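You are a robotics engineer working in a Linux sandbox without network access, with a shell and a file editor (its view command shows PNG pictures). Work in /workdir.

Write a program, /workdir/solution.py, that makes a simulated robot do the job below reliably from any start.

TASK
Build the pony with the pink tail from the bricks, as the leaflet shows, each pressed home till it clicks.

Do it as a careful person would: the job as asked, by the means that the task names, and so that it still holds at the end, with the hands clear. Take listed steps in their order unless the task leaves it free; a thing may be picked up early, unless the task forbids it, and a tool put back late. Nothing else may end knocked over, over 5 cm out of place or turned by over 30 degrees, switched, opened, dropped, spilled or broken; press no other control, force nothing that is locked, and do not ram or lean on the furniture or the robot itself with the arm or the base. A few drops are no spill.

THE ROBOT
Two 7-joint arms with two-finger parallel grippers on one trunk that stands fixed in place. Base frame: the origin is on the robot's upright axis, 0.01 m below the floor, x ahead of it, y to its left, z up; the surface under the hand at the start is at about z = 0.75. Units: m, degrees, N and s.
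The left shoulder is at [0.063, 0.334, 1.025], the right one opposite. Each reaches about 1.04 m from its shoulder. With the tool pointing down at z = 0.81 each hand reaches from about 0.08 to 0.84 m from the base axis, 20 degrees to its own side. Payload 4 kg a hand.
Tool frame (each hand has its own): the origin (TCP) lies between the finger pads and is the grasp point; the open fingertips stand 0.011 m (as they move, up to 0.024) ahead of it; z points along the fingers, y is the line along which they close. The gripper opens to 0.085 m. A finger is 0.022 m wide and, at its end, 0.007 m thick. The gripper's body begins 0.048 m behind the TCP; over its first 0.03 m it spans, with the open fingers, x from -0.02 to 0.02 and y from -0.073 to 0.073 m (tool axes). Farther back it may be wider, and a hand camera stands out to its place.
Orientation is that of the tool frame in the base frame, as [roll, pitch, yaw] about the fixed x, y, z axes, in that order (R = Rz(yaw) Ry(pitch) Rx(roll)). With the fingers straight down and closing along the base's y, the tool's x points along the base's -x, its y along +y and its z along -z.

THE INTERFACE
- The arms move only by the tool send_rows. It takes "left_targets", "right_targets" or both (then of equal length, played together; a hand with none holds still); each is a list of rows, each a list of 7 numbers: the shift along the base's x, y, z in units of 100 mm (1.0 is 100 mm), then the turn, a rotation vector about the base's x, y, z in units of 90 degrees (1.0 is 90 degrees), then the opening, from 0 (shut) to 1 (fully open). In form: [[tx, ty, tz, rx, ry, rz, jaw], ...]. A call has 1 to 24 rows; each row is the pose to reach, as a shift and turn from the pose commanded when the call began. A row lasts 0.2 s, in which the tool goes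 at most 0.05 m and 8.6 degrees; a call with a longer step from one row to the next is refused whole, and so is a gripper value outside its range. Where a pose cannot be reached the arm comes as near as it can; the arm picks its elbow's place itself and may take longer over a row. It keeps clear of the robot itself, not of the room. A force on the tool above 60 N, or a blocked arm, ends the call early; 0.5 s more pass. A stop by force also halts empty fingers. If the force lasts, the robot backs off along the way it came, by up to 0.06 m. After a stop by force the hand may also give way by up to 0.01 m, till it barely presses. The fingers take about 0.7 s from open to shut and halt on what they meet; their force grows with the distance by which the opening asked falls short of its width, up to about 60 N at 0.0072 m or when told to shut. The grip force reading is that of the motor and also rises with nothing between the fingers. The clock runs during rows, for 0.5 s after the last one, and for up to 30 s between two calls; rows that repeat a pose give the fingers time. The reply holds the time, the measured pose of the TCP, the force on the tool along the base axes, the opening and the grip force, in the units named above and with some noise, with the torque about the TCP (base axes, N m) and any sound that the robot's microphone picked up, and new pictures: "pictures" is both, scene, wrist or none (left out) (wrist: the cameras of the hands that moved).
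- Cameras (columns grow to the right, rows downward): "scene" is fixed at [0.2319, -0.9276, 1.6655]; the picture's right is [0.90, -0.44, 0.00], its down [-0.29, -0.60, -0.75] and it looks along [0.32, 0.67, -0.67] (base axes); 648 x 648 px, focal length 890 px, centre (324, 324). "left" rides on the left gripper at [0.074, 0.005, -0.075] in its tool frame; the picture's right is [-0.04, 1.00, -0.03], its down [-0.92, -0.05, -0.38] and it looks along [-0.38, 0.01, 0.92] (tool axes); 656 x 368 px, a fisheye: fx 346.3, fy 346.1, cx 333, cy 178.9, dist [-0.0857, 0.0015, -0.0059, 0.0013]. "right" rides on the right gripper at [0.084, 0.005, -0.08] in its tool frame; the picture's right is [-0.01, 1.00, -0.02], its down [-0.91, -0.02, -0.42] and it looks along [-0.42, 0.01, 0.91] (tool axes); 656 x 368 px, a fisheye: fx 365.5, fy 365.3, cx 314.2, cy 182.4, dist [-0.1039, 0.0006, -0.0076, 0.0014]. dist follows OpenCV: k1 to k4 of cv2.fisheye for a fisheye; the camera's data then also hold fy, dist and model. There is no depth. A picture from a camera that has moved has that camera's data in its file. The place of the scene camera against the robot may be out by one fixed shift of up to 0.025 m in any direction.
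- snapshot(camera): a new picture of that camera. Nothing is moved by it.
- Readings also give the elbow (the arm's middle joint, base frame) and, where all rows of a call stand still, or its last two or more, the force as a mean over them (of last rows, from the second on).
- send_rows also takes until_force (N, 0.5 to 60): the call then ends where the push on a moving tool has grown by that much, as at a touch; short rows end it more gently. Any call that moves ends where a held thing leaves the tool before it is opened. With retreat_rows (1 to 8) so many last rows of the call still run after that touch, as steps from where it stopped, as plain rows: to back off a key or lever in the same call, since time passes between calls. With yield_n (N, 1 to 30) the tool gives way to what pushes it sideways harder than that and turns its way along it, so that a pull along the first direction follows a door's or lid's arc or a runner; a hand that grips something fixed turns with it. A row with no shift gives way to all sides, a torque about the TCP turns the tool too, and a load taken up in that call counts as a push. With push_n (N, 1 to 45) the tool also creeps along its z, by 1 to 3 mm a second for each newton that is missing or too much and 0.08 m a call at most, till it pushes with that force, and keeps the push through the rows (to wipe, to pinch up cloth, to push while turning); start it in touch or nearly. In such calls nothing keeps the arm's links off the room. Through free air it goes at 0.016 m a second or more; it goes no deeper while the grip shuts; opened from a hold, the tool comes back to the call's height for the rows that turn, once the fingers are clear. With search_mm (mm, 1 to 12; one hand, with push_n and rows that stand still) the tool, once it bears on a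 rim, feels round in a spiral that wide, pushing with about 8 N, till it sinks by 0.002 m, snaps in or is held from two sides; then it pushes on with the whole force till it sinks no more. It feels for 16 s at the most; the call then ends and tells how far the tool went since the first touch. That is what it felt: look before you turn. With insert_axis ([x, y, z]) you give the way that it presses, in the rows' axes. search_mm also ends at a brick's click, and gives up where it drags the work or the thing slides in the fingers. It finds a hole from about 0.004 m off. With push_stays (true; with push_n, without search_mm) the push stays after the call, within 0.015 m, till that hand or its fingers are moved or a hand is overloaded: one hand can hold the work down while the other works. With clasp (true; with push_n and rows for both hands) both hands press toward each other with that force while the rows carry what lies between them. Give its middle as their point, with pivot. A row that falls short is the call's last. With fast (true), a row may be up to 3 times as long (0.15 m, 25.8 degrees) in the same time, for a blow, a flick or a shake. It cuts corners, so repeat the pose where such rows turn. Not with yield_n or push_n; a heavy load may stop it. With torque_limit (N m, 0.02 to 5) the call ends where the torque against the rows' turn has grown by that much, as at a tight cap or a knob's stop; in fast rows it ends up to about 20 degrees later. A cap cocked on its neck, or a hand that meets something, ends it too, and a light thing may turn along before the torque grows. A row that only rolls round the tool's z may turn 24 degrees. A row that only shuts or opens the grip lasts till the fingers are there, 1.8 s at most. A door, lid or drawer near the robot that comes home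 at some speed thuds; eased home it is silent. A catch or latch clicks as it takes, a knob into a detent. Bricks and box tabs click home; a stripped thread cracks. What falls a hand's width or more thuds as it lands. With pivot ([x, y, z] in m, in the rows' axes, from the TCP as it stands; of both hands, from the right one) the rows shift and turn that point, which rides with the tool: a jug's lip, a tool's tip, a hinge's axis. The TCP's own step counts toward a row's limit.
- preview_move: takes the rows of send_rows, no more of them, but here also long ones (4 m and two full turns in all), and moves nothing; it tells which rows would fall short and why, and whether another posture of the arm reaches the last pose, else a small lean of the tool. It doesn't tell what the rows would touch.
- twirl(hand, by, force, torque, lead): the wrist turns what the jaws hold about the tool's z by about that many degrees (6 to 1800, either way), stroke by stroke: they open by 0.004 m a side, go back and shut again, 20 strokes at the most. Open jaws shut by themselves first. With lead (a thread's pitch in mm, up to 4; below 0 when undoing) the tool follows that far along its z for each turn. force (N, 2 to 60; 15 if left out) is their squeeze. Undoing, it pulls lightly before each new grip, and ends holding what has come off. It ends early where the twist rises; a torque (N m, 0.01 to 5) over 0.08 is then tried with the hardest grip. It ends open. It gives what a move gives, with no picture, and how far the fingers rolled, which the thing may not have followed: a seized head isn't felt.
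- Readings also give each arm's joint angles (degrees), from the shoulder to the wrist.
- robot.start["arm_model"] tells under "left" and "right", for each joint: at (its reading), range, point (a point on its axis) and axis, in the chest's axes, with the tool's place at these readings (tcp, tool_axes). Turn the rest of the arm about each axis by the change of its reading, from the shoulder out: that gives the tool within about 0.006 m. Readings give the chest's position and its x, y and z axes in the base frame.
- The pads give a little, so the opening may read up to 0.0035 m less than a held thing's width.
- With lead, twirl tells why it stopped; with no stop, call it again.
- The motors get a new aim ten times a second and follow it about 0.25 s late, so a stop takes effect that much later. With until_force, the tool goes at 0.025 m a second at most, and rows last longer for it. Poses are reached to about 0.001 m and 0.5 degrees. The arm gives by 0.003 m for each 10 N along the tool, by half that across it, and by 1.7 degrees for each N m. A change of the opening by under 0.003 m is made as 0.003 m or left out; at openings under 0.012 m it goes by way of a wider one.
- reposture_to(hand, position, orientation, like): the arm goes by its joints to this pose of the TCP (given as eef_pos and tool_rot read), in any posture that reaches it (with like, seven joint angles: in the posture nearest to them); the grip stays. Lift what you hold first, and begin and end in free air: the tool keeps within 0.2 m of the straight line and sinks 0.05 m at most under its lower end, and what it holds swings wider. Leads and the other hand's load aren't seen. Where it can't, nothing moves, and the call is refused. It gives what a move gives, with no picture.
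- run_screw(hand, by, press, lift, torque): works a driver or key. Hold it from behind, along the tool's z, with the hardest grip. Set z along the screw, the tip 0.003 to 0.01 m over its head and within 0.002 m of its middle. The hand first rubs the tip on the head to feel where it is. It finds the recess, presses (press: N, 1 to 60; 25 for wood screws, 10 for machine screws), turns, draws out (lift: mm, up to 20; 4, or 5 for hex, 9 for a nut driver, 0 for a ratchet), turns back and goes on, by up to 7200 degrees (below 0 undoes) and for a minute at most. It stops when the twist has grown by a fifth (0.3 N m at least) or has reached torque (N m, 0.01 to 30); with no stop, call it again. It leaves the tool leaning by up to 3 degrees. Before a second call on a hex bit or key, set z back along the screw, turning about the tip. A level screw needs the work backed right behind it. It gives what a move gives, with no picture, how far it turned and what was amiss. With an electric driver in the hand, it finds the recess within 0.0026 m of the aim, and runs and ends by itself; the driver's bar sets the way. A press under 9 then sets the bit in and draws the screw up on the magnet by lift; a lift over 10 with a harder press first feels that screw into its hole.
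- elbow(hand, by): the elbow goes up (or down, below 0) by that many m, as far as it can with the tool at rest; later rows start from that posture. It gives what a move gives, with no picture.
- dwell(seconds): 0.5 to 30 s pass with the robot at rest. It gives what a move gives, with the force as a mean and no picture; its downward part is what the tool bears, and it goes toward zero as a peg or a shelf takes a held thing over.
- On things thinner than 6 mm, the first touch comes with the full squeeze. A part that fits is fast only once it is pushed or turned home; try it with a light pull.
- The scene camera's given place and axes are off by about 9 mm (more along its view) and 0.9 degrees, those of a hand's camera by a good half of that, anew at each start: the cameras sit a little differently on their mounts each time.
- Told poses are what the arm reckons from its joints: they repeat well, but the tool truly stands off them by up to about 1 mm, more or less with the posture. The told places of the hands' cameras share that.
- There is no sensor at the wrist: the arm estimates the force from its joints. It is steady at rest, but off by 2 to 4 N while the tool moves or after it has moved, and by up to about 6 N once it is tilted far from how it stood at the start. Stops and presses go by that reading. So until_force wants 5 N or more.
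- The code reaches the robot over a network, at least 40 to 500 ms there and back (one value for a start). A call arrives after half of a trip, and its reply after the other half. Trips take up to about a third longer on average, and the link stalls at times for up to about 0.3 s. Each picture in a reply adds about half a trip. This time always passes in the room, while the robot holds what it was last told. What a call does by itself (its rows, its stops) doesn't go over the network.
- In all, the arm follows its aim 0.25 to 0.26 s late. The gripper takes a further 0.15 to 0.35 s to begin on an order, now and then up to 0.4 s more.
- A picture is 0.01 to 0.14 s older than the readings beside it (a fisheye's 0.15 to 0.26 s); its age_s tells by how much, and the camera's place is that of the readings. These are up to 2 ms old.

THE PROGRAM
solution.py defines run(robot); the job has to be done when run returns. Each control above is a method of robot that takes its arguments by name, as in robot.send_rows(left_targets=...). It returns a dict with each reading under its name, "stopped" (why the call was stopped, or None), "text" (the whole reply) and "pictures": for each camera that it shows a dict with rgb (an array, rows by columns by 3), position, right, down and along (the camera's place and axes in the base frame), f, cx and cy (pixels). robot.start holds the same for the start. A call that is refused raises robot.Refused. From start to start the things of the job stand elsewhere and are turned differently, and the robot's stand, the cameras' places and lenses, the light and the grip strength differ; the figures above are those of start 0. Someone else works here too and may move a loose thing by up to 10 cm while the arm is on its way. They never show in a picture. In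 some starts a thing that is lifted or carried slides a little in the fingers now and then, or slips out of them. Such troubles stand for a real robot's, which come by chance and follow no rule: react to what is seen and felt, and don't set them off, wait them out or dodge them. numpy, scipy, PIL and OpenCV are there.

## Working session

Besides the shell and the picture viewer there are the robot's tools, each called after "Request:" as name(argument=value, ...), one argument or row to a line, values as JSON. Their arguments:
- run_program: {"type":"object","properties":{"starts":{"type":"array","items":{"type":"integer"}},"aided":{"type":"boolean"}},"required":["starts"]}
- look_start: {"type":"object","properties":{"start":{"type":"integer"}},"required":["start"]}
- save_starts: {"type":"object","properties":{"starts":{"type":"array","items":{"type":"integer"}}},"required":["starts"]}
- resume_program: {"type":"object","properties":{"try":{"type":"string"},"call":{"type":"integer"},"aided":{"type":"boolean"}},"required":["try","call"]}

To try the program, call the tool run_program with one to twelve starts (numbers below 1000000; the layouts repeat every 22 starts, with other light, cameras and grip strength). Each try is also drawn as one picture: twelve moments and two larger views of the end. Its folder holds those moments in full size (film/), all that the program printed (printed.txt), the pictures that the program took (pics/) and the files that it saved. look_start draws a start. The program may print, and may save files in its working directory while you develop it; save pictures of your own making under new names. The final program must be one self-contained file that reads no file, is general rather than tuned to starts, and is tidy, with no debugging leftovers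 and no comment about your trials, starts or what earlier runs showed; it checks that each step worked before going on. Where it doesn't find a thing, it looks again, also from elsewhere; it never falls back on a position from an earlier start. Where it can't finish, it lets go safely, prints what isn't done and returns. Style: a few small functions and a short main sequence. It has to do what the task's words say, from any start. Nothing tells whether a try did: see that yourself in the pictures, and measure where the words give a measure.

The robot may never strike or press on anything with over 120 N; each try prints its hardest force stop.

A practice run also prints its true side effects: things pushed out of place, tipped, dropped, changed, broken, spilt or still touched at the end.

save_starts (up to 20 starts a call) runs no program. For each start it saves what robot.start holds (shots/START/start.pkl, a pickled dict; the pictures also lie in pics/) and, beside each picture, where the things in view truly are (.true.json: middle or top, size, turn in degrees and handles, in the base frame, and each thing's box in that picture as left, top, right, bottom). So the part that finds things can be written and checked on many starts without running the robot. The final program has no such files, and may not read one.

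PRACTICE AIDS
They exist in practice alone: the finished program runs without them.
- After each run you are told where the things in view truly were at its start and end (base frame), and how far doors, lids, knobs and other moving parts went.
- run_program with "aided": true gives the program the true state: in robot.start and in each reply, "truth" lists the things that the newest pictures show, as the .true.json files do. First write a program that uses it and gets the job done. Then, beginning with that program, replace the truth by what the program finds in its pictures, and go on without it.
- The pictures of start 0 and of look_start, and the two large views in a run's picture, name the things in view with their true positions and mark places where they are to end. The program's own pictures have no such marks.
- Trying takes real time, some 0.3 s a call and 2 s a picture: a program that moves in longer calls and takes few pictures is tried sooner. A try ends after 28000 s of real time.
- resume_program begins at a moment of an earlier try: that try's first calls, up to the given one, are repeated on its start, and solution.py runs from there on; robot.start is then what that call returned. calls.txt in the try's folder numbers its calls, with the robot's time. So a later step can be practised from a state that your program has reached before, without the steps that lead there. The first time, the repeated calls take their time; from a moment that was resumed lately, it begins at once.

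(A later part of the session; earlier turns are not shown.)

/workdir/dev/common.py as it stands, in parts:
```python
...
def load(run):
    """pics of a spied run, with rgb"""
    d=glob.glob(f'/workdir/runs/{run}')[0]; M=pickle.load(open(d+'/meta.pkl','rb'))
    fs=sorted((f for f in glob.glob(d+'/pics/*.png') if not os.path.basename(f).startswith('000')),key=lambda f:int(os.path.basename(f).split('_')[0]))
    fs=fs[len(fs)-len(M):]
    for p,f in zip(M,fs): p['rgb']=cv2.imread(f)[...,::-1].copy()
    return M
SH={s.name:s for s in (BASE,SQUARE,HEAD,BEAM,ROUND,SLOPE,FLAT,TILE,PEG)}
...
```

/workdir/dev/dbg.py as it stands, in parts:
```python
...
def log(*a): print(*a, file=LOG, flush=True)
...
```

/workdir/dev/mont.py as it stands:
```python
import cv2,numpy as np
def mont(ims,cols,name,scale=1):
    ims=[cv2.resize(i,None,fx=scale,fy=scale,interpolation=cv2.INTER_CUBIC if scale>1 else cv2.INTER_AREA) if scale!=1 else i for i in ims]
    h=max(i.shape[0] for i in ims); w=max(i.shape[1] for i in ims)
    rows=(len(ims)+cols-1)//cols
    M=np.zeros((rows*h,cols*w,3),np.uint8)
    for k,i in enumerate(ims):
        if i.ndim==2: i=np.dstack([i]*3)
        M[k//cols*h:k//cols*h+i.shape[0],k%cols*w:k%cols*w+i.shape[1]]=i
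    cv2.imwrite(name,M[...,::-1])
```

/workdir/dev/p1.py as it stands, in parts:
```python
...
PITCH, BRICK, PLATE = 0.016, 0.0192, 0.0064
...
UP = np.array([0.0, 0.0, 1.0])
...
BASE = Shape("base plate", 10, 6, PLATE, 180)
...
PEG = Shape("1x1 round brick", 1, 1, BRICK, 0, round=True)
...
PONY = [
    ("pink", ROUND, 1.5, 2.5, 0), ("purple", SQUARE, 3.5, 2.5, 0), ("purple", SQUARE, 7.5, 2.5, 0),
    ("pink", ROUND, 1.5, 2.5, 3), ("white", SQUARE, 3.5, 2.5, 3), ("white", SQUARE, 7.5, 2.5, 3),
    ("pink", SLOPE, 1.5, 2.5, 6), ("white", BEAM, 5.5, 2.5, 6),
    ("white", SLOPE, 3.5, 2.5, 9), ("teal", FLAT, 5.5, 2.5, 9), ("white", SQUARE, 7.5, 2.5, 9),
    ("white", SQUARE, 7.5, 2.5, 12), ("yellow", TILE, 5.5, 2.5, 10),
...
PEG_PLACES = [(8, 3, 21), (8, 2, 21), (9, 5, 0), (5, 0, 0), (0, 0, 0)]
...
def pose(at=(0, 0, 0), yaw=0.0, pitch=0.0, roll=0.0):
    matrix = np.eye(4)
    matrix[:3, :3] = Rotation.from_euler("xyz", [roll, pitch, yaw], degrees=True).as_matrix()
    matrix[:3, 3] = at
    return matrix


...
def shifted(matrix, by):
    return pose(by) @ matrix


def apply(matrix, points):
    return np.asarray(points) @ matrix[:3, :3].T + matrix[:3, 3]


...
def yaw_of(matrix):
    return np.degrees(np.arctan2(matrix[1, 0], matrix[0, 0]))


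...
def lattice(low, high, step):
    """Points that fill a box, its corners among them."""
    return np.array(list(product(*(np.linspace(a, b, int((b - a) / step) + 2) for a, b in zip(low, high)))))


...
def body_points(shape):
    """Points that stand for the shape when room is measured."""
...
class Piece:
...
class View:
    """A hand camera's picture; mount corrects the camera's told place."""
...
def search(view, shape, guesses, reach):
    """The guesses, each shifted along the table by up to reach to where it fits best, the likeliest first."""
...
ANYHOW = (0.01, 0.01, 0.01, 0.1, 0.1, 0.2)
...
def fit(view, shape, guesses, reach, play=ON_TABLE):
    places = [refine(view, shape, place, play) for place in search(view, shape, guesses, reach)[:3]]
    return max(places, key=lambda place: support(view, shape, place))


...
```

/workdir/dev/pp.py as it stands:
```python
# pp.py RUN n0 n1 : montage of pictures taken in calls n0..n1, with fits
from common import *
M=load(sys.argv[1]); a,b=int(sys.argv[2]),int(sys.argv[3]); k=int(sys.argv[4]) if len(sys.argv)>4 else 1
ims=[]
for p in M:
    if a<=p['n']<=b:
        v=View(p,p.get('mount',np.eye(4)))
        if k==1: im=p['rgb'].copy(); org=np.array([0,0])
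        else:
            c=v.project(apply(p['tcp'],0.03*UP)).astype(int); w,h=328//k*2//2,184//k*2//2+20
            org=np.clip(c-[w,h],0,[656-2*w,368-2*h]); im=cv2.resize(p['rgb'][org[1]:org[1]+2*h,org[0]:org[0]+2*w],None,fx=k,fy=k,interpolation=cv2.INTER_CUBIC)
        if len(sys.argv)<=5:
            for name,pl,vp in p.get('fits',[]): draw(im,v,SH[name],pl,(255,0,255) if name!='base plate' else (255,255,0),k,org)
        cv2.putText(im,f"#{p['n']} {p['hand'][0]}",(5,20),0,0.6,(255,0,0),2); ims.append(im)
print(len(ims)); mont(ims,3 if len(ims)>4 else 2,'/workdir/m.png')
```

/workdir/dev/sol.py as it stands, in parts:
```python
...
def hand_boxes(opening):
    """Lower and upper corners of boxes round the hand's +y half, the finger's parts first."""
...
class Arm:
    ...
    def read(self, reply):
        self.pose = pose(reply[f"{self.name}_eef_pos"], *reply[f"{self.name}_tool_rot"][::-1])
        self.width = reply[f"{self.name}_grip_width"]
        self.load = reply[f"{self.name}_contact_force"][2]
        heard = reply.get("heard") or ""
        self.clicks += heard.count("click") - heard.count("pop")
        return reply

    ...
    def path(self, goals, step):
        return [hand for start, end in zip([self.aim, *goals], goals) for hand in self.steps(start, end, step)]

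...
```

View /workdir/m.png

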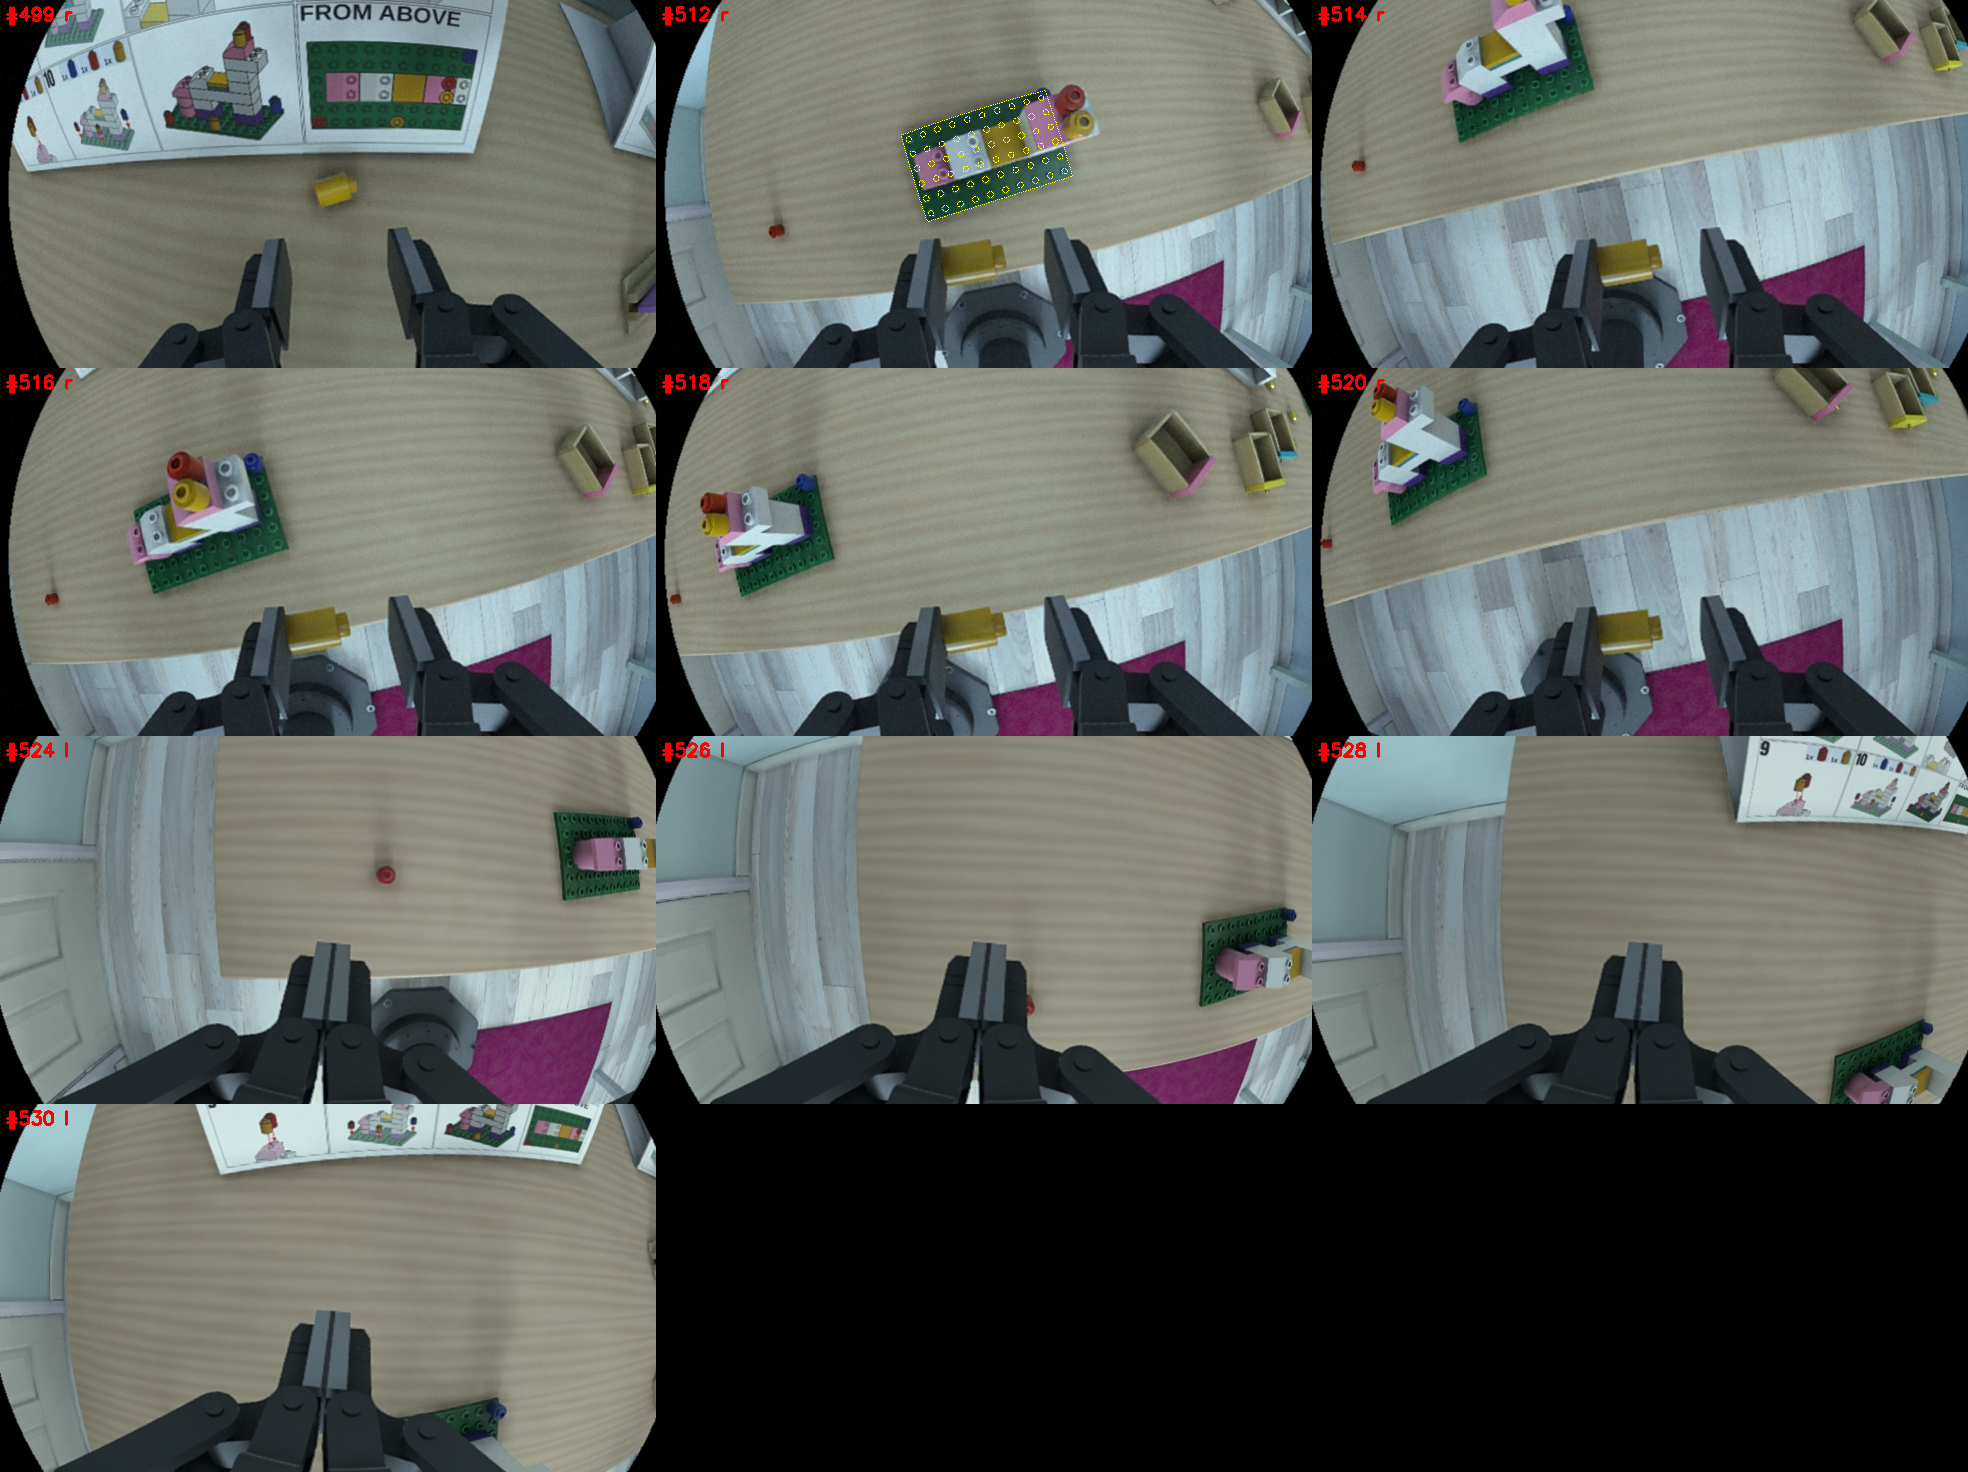

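```bash
cd /workdir && awk '/^PLAN 16/,/^PLAN 17/' runs/025_start41/log.txt | cut -c1-170| sed 's/ j\[.*\] ez[0-9.]*//; s/ t[0-9.]* send r//; s/change.*\] //' | sed -n '8,60p'; grep -A12 "^PLAN 19" runs/025_start52/log.txt | grep pictures | cut -c1-8; python dev/pp.py 025_start52 395 425 3 && cp m.png m1.png; n=$(awk '/^PLAN 16/,/^PLAN 17/' runs/025_start41/log.txt | grep pictures | sed -n 3p | cut -c5-7); python dev/pp.py 025_start41 $n $((n+22)) 2
```

```text
   #469 {} p[718.7, -72.3, 967.2] F[1.1, -1.4, -0.1] w0.0156  
   #470 {'pictures': 'wrist'} p[719.0, -72.3, 966.7] F[1.3, -1.9, 0.6] w0.0156  
  held [-9.0, 0.6, 32.7] like 0.68
  base [728.5, -14.4, 748.0] -85.03 sup 0.68 seen 0.45
  seat 719.1 -70.8 922.1
   #471 {'until_force': 10} p[717.6, -72.3, 929.9] F[-1.0, -1.6, -0.9] w0.0156  
   #472 {'pictures': 'wrist'} p[717.4, -72.0, 930.8] F[-1.0, -1.6, -0.9] w0.0156  
  held [-9.4, 0.6, 32.8] like 0.63
  base [728.2, -14.3, 748.1] -85.03 sup 0.75 seen 0.44
  seat 719.0 -70.7 922.2
   #473 {} p[720.0, -71.2, 925.3] F[0.2, -1.6, 2.9] w0.0156  
  press
   #474 {} p[719.9, -71.2, 924.8] F[-0.2, -1.8, 6.5] w0.0156  
   #475 {} p[719.6, -70.8, 924.6] F[0.6, -1.8, 9.4] w0.0156  
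   #476 {} p[719.5, -70.9, 923.7] F[-1.4, -2.8, 13.4] w0.0156  
   #477 {} p[719.6, -71.0, 923.5] F[-0.9, -2.0, 16.8] w0.0156  
   #478 {} p[719.3, -71.0, 923.4] F[1.1, -0.9, 1.4] w0.0156  
  pressed
   #479 {'until_force': 10} p[717.2, -71.3, 930.1] F[0.7, -0.8, -0.7] w0.0156  
   #480 {'pictures': 'wrist'} p[717.6, -71.3, 930.4] F[0.7, -0.7, -0.7] w0.0156  
  held [-9.4, 0.6, 32.9] like 0.57
  base [726.3, -13.2, 748.1] -85.08 sup 0.48 seen 0.44
  seat 717.1 -69.6 922.3
   #481 {} p[717.4, -69.9, 923.5] F[-0.3, -2.4, 1.6] w0.0156  
  press
   #482 {} p[716.9, -70.1, 923.5] F[-0.2, -2.7, 5.3] w0.0156  
   #483 {} p[717.3, -69.9, 923.6] F[-2.4, -3.7, 8.5] w0.0156  
   #484 {} p[717.3, -69.9, 923.6] F[-1.5, -1.9, 0.9] w0.0156  
  pressed
   #485 {'until_force': 10} p[714.5, -70.3, 930.0] F[1.0, -0.1, -2.5] w0.0156  
   #486 {'pictures': 'wrist'} p[714.9, -70.2, 930.6] F[0.9, -0.1, -2.2] w0.0156  
  held [-9.2, 0.4, 32.8] like 0.58
  base [722.8, -19.2, 748.2] -85.97 sup 0.65 seen 0.44
  seat 712.6 -75.8 922.2
   #487 {} p[713.7, -76.5, 924.3] F[-0.4, -1.6, 1.3] w0.0156  
  press
   #488 {} p[713.7, -76.2, 923.9] F[-1.0, -2.5, 3.6] w0.0156  
   #489 {} p[713.9, -76.2, 923.9] F[-0.9, -1.6, 7.7] w0.0156  
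   #490 {} p[713.8, -76.2, 923.8] F[-1.7, -1.8, 11.3] w0.0156  
   #491 {} p[713.8, -76.2, 923.5] F[-2.4, -2.4, 15.9] w0.0156  
   #492 {} p[713.4, -76.0, 923.4] F[0.4, -1.2, 0.9] w0.0156  
  pressed
   #493 {'until_force': 10} p[711.5, -76.3, 930.2] F[-0.2, -0.2, -1.3] w0.0156  
   #494 {'pictures': 'wrist'} p[711.6, -76.4, 930.3] F[-0.1, -0.3, -1.1] w0.0156  
  held [-9.3, 0.7, 32.7] like 0.63
  base [721.1, -25.8, 748.2] -87.65 sup 0.64 seen 0.44
  seat 709.4 -82.0 922.2
   #495 {} p[709.4, -80.7, 923.7] F[-0.4, -1.3, 0.8] w0.0156  
  press
   #496 {} p[709.3, -80.7, 923.7] F[-0.5, -1.3, 5.0] w0.0156  
   #497 {} p[709.5, -80.8, 923.7] F[0.4, -0.9, 8.2] w0.0156  
   #498 {} p[709.4, -80.9, 923.7] F[-0.7, -0.9, 0.5] w0.0156  
  pressed
   #419 
   #425 
   #547 
   #553 
5
4
```

View /workdir/m1.png

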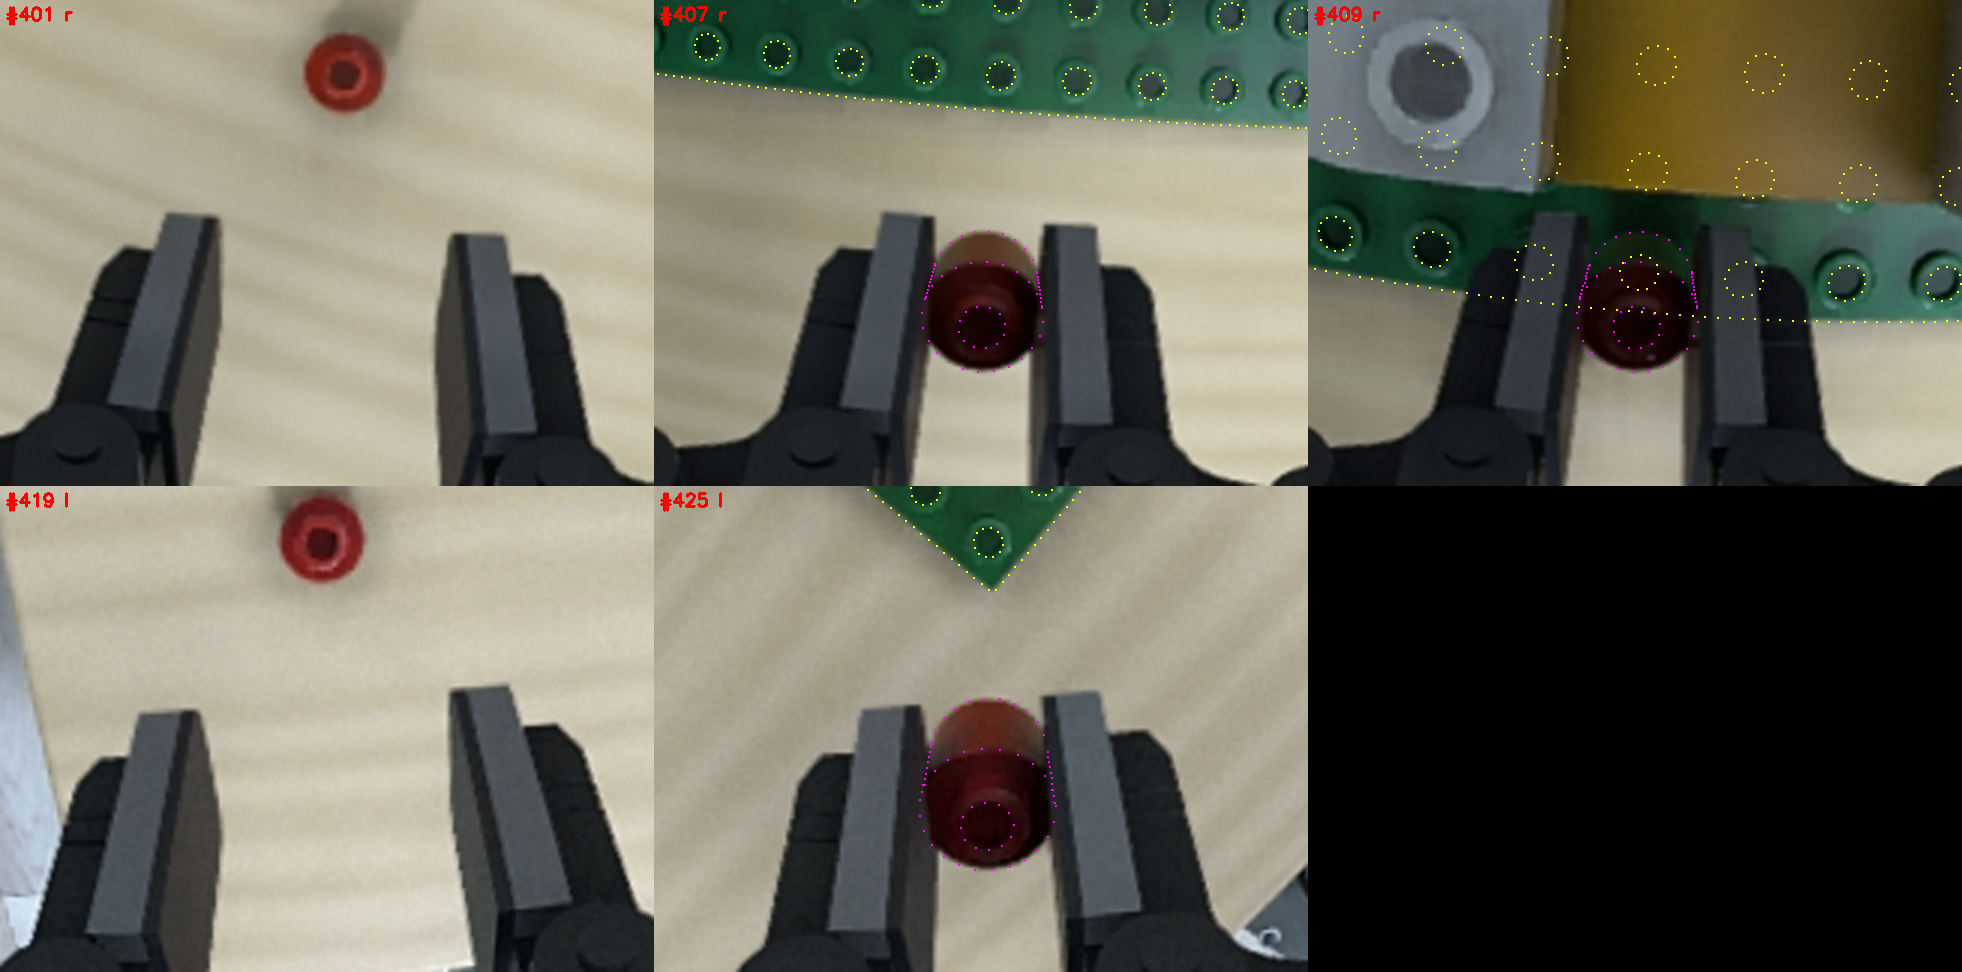

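View /workdir/m.png

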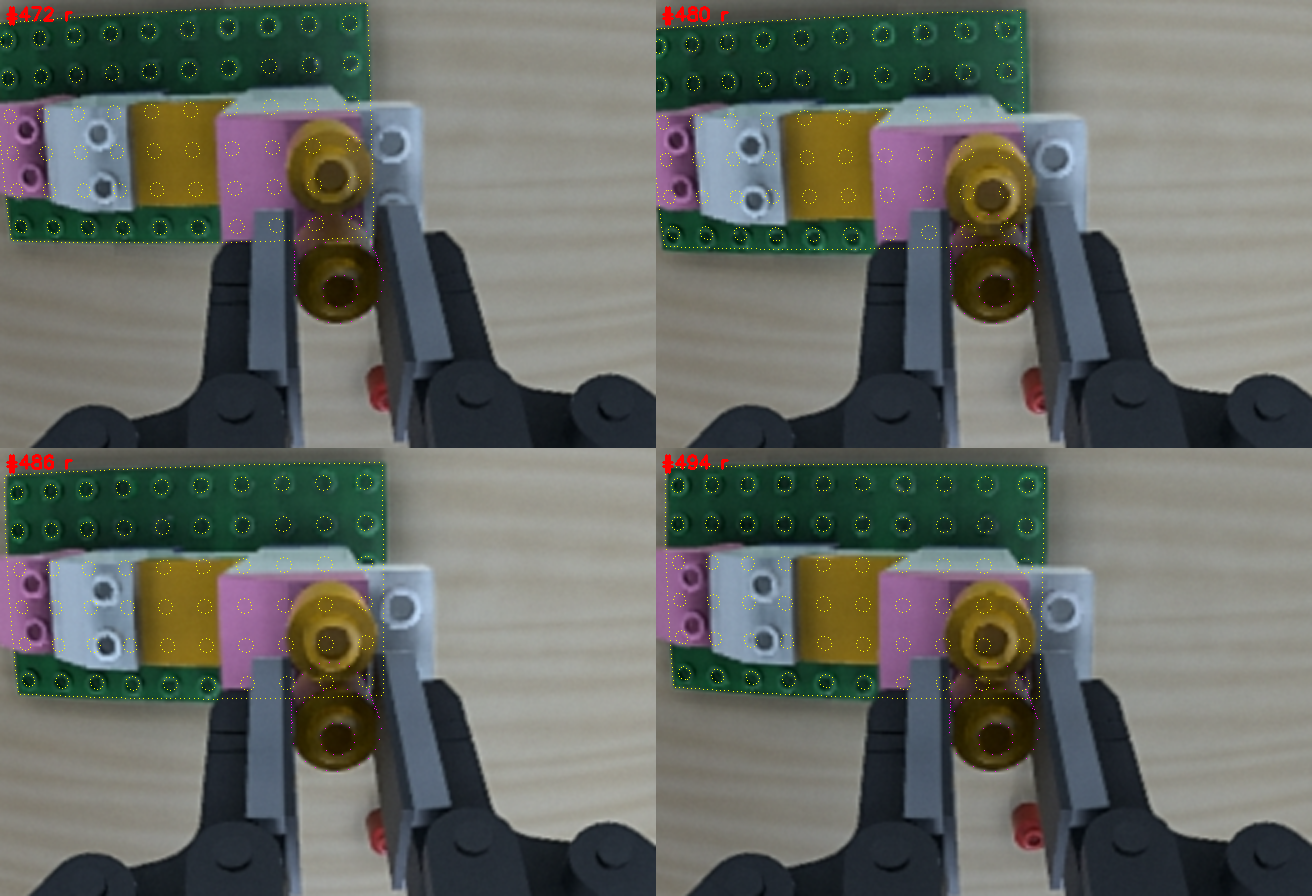

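```bash
cd /workdir && for f in runs/025_*/log.txt runs/020_*/log.txt; do echo -n "$(basename $(dirname $f)):$(grep -o 'HEARD.*' $f | grep -o click | wc -l)-$(grep -o 'HEARD.*' $f | grep -o pop | wc -l) "; done; echo; cat > dev/t_lift.py <<'E'
from common import *
import re
from multiprocessing import Pool
def job(run):
    M=load(run); log=open(f'runs/{run}/log.txt').read().split('\n'); step={}; k=None; after=False
    cols={'r':'red','y':'yellow','b':'blue'}; pegs=[l.split()[1] for l in log if l.startswith('PEGS')][0]
    S=[Piece(c,sh,pose([(col - 4.5) * PITCH, (row - 2.5) * PITCH, (lev + 1) * PLATE])) for c,sh,col,row,lev in PONY+[(cols[c],PEG,*p) for c,p in zip(pegs,PEG_PLACES)]]
    for l in log:
        if l.startswith('PLAN'): k=int(l.split()[1]); after=False
        if l.strip()=='pressed': after=True
        if l.startswith('   #') and 'pictures' in l: step[int(l.split()[0][1:])]=(k,after)
    z=np.mean([eval(m)[2] for m in re.findall(r'MOUNT \[.*?\] (\[.*?\])','\n'.join(log))])/1000
    o=[]; first=[]; prev=None
    for p in M:
        F=p.get('fits',[])
        if len(F)==2 and F[0][0]!='base plate':
            k,after=step[p['n']]; B=pose([*F[1][1][:2,3],z],yaw_of(F[1][1])); G=prev if after else B; prev=B
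            fing=[apply(p['tcp'],lattice(*box,1)*[1,s,1]) for box in hand_boxes(p['width'])[:3] for s in (1,-1)]
            v=View(p,p['mount'],fing+[apply(F[0][1],body_points(SH[F[0][0]]))]+[apply(G,q.points) for q in S[:k]])
            pl=fit(v,BASE,[G,shifted(G,0.005*UP)],0.007,ANYHOW); r=((pl-G)@S[k].place)[2,3]*1000
            (o if after else first).append(f"{k}:{r:.1f}" if after else r)
    return f'{run} first: {min(first):.1f}..{max(first):.1f} after: '+' '.join(o)
if __name__=='__main__':
    cv2.setNumThreads(1); print('\n'.join(Pool(2).map(job,[os.path.basename(d) for d in sorted(glob.glob('runs/025_*'))],1)))
E
time python dev/t_lift.py
```

```text
025_start40:20-0 025_start41:26-6 025_start44:11-0 025_start45:20-0 025_start46:6-0 025_start48:20-0 025_start52:20-0 025_start54:18-0 025_start57:20-0 025_start59:20-0 025_start60:20-0 025_start61:20-0 020_start11:20-0 020_start14:19-0 020_start16:20-0 020_start17:2-0 020_start20:20-0 020_start21:20-0 020_start22:3-0 020_start23:20-0 020_start24:20-0 020_start25:20-0 020_start26:20-0 020_start27:20-0 
025_start40 first: -0.3..2.1 after: 
025_start41 first: -0.6..1.3 after: 14:0.6 14:0.7 14:1.5 16:7.5 16:7.4 16:8.1 16:7.8 16:8.0 16:7.6
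025_start44 first: -1.0..1.2 after: 6:0.8 11:0.0 11:0.1 11:-0.2
025_start45 first: -0.6..1.5 after: 14:0.2 14:0.6 16:0.1
025_start46 first: -0.7..1.5 after: 6:6.8
025_start48 first: -0.5..2.5 after: 17:1.8
025_start52 first: -0.8..1.7 after: 12:-0.2 19:-1.2 19:-0.8 19:-0.9 19:-0.6 19:-1.0 19:-0.8 19:-0.7 19:-1.1 19:-0.9 19:-0.8 19:-1.5 19:-0.7 19:-0.9 19:-0.7 19:-0.7 19:-1.0 19:-0.7
025_start54 first: -0.6..2.1 after: 15:1.0 15:0.9 16:1.5 16:1.1
025_start57 first: -0.6..0.9 after: 15:0.3 15:0.3 15:0.8
025_start59 first: -0.7..1.6 after: 15:-1.0 15:-0.9 16:0.0 16:0.4 16:0.0 16:-0.1 16:0.3 16:-0.2 16:-0.2 16:0.2 16:0.1 16:-0.3
025_start60 first: -0.2..0.7 after: 15:0.5 15:0.5 18:0.4
025_start61 first: -0.5..1.2 after: 15:0.3 15:0.2 16:0.5 16:0.4
real	0m49.051s
user	1m23.525s
sys	0m5.196s
```

```bash
cd /workdir && awk '/^PLAN 19/,/^END/' runs/025_start52/log.txt | grep -E -B1 "^  press$|  held|  base|  seat" | grep -v -E "pictures|^--|^  press" | sed 's/ change.*\] / /; s/ t[0-9.]* send l {}//; s/ F\[.*//; s/seen.*//' | paste - - - - | cut -c1-160; python dev/pp.py 025_start52 427 450 3
```

```text
  held [-6.1, -0.0, 33.2] like 0.61	  base [635.1, -37.7, 742.1] -87.31 sup 0.71 	  seat 588.4 35.4 782.2	  held [-6.6, -0.3, 33.3] like 0.61
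  base [635.1, -37.8, 741.9] -87.34 sup 0.75 	  seat 588.5 34.9 782.5	   #428 p[588.9, 34.3, 786.1]	  held [-6.1, -0.6, 33.8] like 0.69
  base [635.7, -38.0, 741.7] -87.44 sup 0.75 	  seat 588.6 34.9 782.7	   #433 p[588.3, 34.9, 786.0]	  held [-6.5, -0.1, 33.6] like 0.67
  base [636.0, -38.7, 741.8] -87.58 sup 0.73 	  seat 589.6 34.5 782.7	   #439 p[590.5, 33.4, 786.1]	  held [-6.8, -0.2, 33.8] like 0.56
  base [636.2, -38.7, 741.9] -87.57 sup 0.74 	  seat 589.8 34.3 783.0	   #444 p[590.3, 34.9, 786.1]	  held [-6.7, -0.3, 34.0] like 0.59
  base [636.4, -39.1, 741.8] -87.67 sup 0.75 	  seat 590.1 34.0 783.1	   #450 p[589.8, 32.7, 786.0]	  held [-6.8, -0.3, 34.0] like 0.59
  base [636.8, -39.3, 741.8] -87.74 sup 0.74 	  seat 590.5 33.8 783.2	   #456 p[592.1, 33.9, 786.0]	  held [-6.9, -0.3, 34.1] like 0.56
  base [636.9, -39.4, 741.9] -87.80 sup 0.74 	  seat 590.7 33.8 783.3	   #461 p[589.6, 34.4, 786.2]	  held [-7.0, 0.0, 34.0] like 0.61
  base [637.0, -40.0, 741.9] -87.88 sup 0.73 	  seat 591.2 33.4 783.2	   #467 p[591.3, 31.3, 786.1]	  held [-6.9, -0.1, 34.0] like 0.66
  base [637.2, -39.8, 741.7] -87.95 sup 0.72 	  seat 591.3 33.5 783.2	   #473 p[592.8, 35.0, 786.0]	  held [-6.6, -0.1, 33.9] like 0.62
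  base [637.5, -40.2, 741.9] -88.01 sup 0.75 	  seat 591.5 33.4 783.0	   #479 p[589.9, 32.6, 786.0]	  held [-6.8, -0.2, 33.8] like 0.67
  base [637.7, -40.3, 741.8] -88.05 sup 0.75 	  seat 591.9 33.1 783.0	   #484 p[594.0, 32.7, 786.1]	  held [-6.9, -0.2, 33.9] like 0.62
  base [637.7, -40.8, 741.8] -88.04 sup 0.72 	  seat 591.9 32.6 783.1	   #489 p[591.0, 34.3, 785.9]	  held [-6.9, -0.1, 33.8] like 0.63
  base [637.9, -40.5, 741.7] -88.17 sup 0.75 	  seat 592.3 33.1 783.0	   #495 p[591.7, 30.9, 785.9]	  held [-6.8, 0.1, 33.8] like 0.65
  base [637.9, -40.6, 741.8] -88.26 sup 0.74 	  seat 592.5 33.2 783.0	   #500 p[594.7, 34.2, 786.0]	  held [-6.7, -0.2, 33.7] like 0.63
  base [638.6, -40.9, 741.9] -88.33 sup 0.76 	  seat 593.0 32.9 782.9	   #505 p[591.4, 33.2, 785.8]	  held [-6.8, -0.4, 33.7] like 0.58
  base [638.5, -41.5, 741.9] -88.41 sup 0.74 	  seat 593.0 32.1 782.9	   #511 p[594.6, 29.9, 786.0]	  held [-6.8, 0.2, 33.6] like 0.62
  base [638.6, -41.6, 741.8] -88.48 sup 0.72 	  seat 593.6 32.5 782.8	   #517 p[594.3, 35.2, 786.0]	  held [-6.9, -0.2, 33.7] like 0.54
  base [639.2, -41.7, 741.9] -88.55 sup 0.73 	  seat 594.0 32.1 782.9	   #523 p[592.9, 30.3, 786.0]	  base [639.2, -42.3, 742.5] -88.62 sup 0.62 
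  base [639.2, -42.3, 742.5] -88.64 sup 0.61 	  held [-6.3, -0.1, 33.0] like 0.69	  base [639.0, -42.2, 742.1] -88.62 sup 0.71 	  seat 594.2 31.7 782.1
  held [-6.2, 0.2, 33.2] like 0.69	  base [639.2, -42.3, 741.9] -88.62 sup 0.75 	  seat 594.4 32.0 782.3	   #556 p[594.8, 31.9, 784.8]
5
```

View /workdir/m.png

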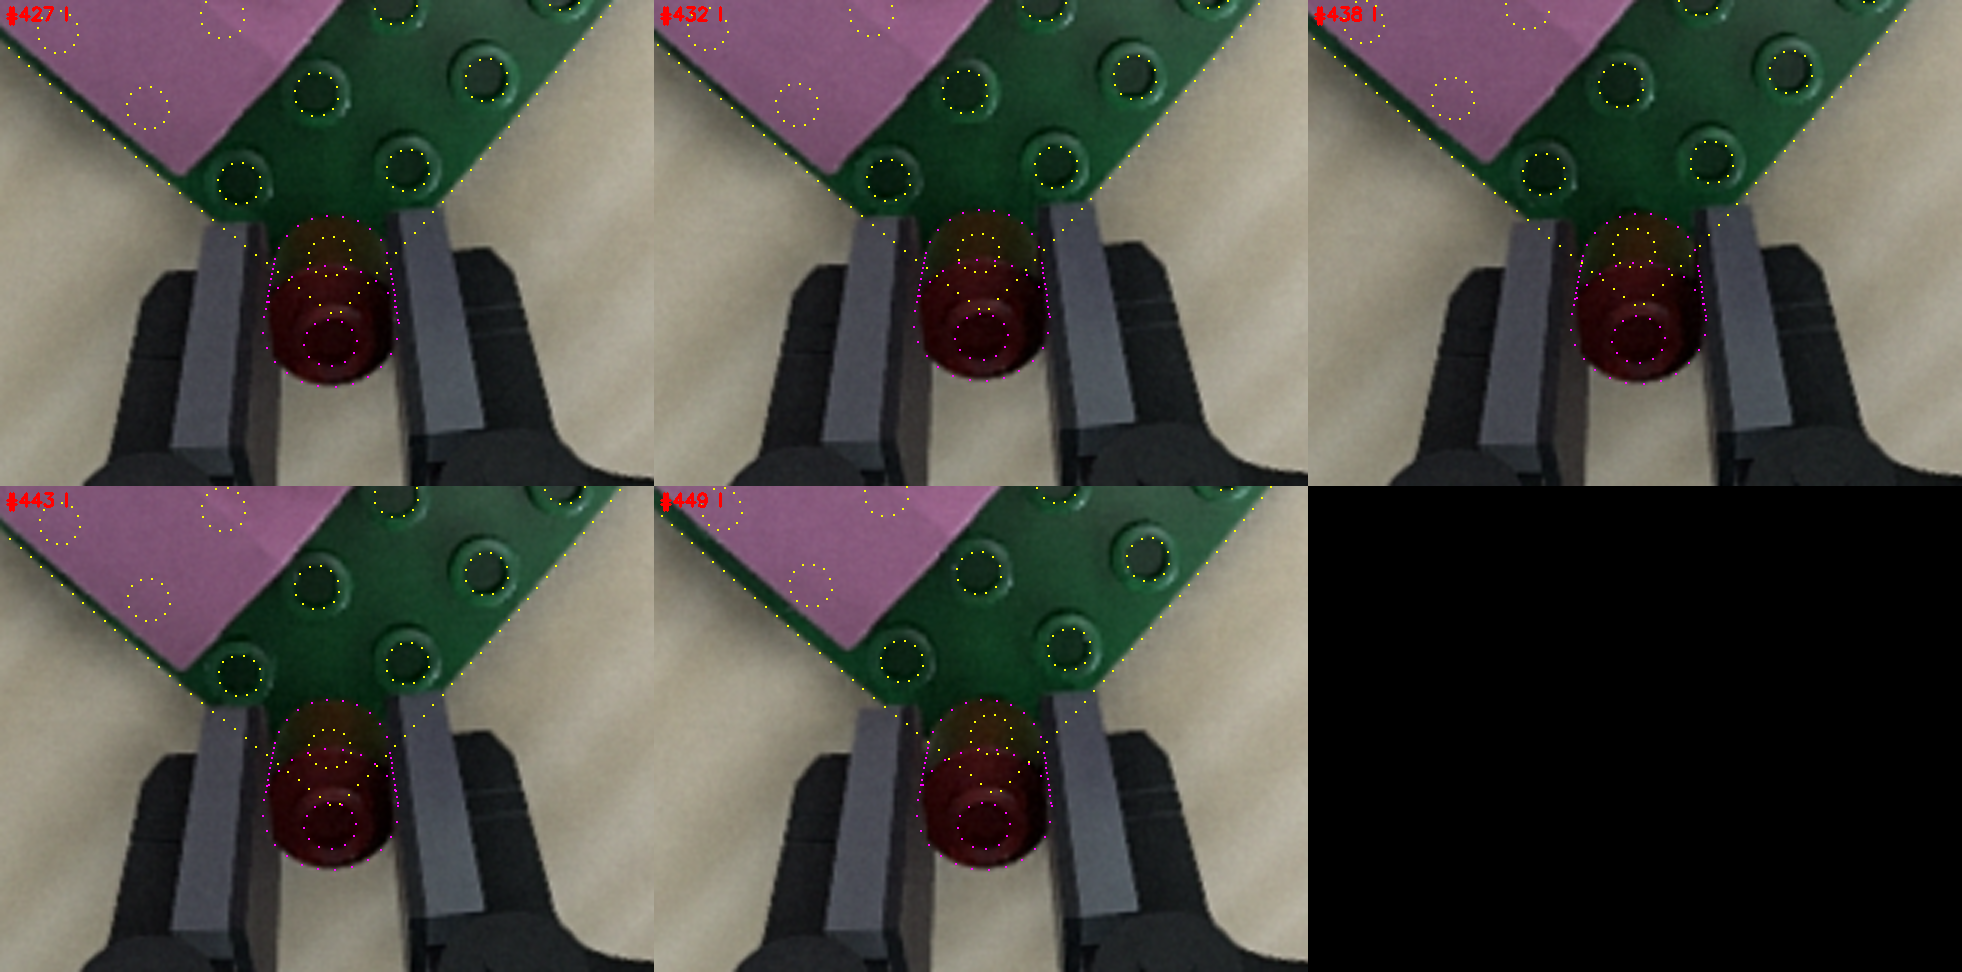

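```bash
cd /workdir && cat > dev/t_pk.py <<'E'
import sys,re,glob,numpy as np
rows=[]
for f in sorted(sum((glob.glob(f'/workdir/runs/{g}/log.txt') for g in sys.argv[1:]),[])):
    k=None
    for l in open(f):
        if l.startswith('PLAN'):
            k=int(l.split()[1]); az=float(re.search(r'az(\S+)',l.split('->')[1])[1]); seat=None; n=0; arm=l.split('->')[1].split()[0][0]
        elif l.startswith('  seat'): seat=np.array([float(x) for x in l.split()[1:]])
        elif l.startswith(('FINGER','TROUBLE')): seat=None
        elif l.startswith('   #'):
            p=np.array(eval(re.search(r' p(\[.*?\])',l)[1]))
            if 'click' in l and seat is not None and rows: rows[-1][-1]=1
        elif l.strip()=='press' and seat is not None:
            d=p-seat; c,s=np.cos(np.radians(az)),np.sin(np.radians(az)); rows.append([f.split('/')[-2],k,arm,n,d[0]*c+d[1]*s,-d[0]*s+d[1]*c,d[2],0]); n+=1
for name,ks in [('low',range(0,8)),('mid',range(8,15)),('far ear',[15]),('near ear',[16]),('flowers',[17,18,19])]:
    for arm in 'lr':
        R=[r for r in rows if r[1] in ks and r[2]==arm]; ok=np.array([r[4:7] for r in R if r[-1]]); first=[r[-1] for r in R if r[3]==0]
        if len(ok): print(name,arm,len(ok),'first-try',round(np.mean(first),2),'ok mean',ok.mean(0).round(2),'sd',ok.std(0).round(2),'first fails',np.array([r[4:7] for r in R if not r[-1] and r[3]==0]).reshape(-1,3).mean(0).round(2))
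print([(r[0][-2:],r[1],r[3],round(float(r[4]),1),round(float(r[5]),1)) for r in rows if r[-1] and r[3]>0])
E
python dev/t_pk.py '025_*' '020_*' 2>/dev/null
```

```text
low l 73 first-try 0.96 ok mean [-0.04  0.05  3.03] sd [0.28 0.33 0.49] first fails [ 0.36 -0.03  3.77]
low r 106 first-try 0.98 ok mean [ 0.33 -0.01  3.03] sd [0.36 0.33 0.44] first fails [0.44 0.03 3.45]
mid l 64 first-try 0.86 ok mean [0.17 0.08 3.01] sd [0.44 0.37 0.69] first fails [0.63 0.02 6.37]
mid r 75 first-try 0.91 ok mean [ 0.1  -0.16  3.01] sd [0.35 0.32 0.56] first fails [ 0.23 -0.22  4.81]
far ear l 2 first-try 0.0 ok mean [ 0.29 -0.16  2.55] sd [0.4  0.26 0.35] first fails [-0.26 -0.42  4.15]
far ear r 18 first-try 0.72 ok mean [ 0.23 -0.17  2.63] sd [0.31 0.43 0.34] first fails [0.11 0.25 3.96]
near ear l 5 first-try 0.6 ok mean [ 0.5  -0.11  2.5 ] sd [0.49 0.22 0.26] first fails [ 0.59 -0.44  3.85]
near ear r 18 first-try 0.73 ok mean [ 0.49 -0.12  2.59] sd [0.49 0.54 0.78] first fails [ 0.7  -0.08  3.8 ]
flowers l 27 first-try 0.82 ok mean [0.19 0.09 2.41] sd [0.23 0.3  0.45] first fails [ 0.58 -0.22  3.78]
flowers r 30 first-try 0.77 ok mean [ 0.1  -0.08  2.6 ] sd [0.31 0.27 0.61] first fails [ 0.04 -0.34  4.01]
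[('11', 13, 1, -0.5, 0.3), ('11', 18, 3, 0.5, 0.5), ('11', 19, 3, -0.1, 0.8), ('14', 14, 1, 0.0, -0.5), ('16', 15, 4, -0.4, -0.8), ('16', 17, 1, -0.2, 0.1), ('20', 9, 1, 0.2, -0.7), ('20', 19, 1, -0.3, 0.0), ('21', 6, 1, -0.5, -0.2), ('23', 6, 1, -0.3, 0.2), ('23', 12, 1, 0.3, -0.4), ('24', 8, 1, 0.2, 0.2), ('24', 13, 1, -0.1, 0.4), ('24', 16, 1, 0.2, -0.2), ('24', 17, 3, 1.0, -0.2), ('24', 18, 1, -0.6, -0.2), ('26', 14, 2, -0.2, -0.8), ('26', 15, 2, 0.3, -0.2), ('27', 4, 2, 0.3, -1.0), ('27', 17, 3, -0.0, -0.5), ('27', 18, 3, 0.5, -0.1), ('41', 14, 3, 0.7, 0.2), ('41', 16, 3, 0.1, 1.3), ('41', 16, 4, -0.5, -0.9), ('41', 16, 5, 1.4, -0.2), ('41', 16, 6, -0.3, 0.4), ('44', 6, 1, 0.4, 0.6), ('44', 11, 3, 0.7, 0.6), ('45', 14, 2, 0.8, 1.1), ('45', 16, 1, 0.0, -0.4), ('48', 17, 1, -0.3, 0.5), ('52', 12, 1, 1.0, -1.0), ('54', 15, 2, 0.2, -1.0), ('54', 16, 2, 1.0, -1.5), ('57', 15, 3, -0.1, 0.1), ('59', 15, 2, 0.7, -0.4), ('59', 16, 10, 1.4, 0.1), ('60', 15, 2, 0.7, -0.5), ('60', 18, 1, -0.1, 0.1), ('61', 15, 2, 0.7, -0.8), ('61', 16, 2, 0.9, -0.4)]
```

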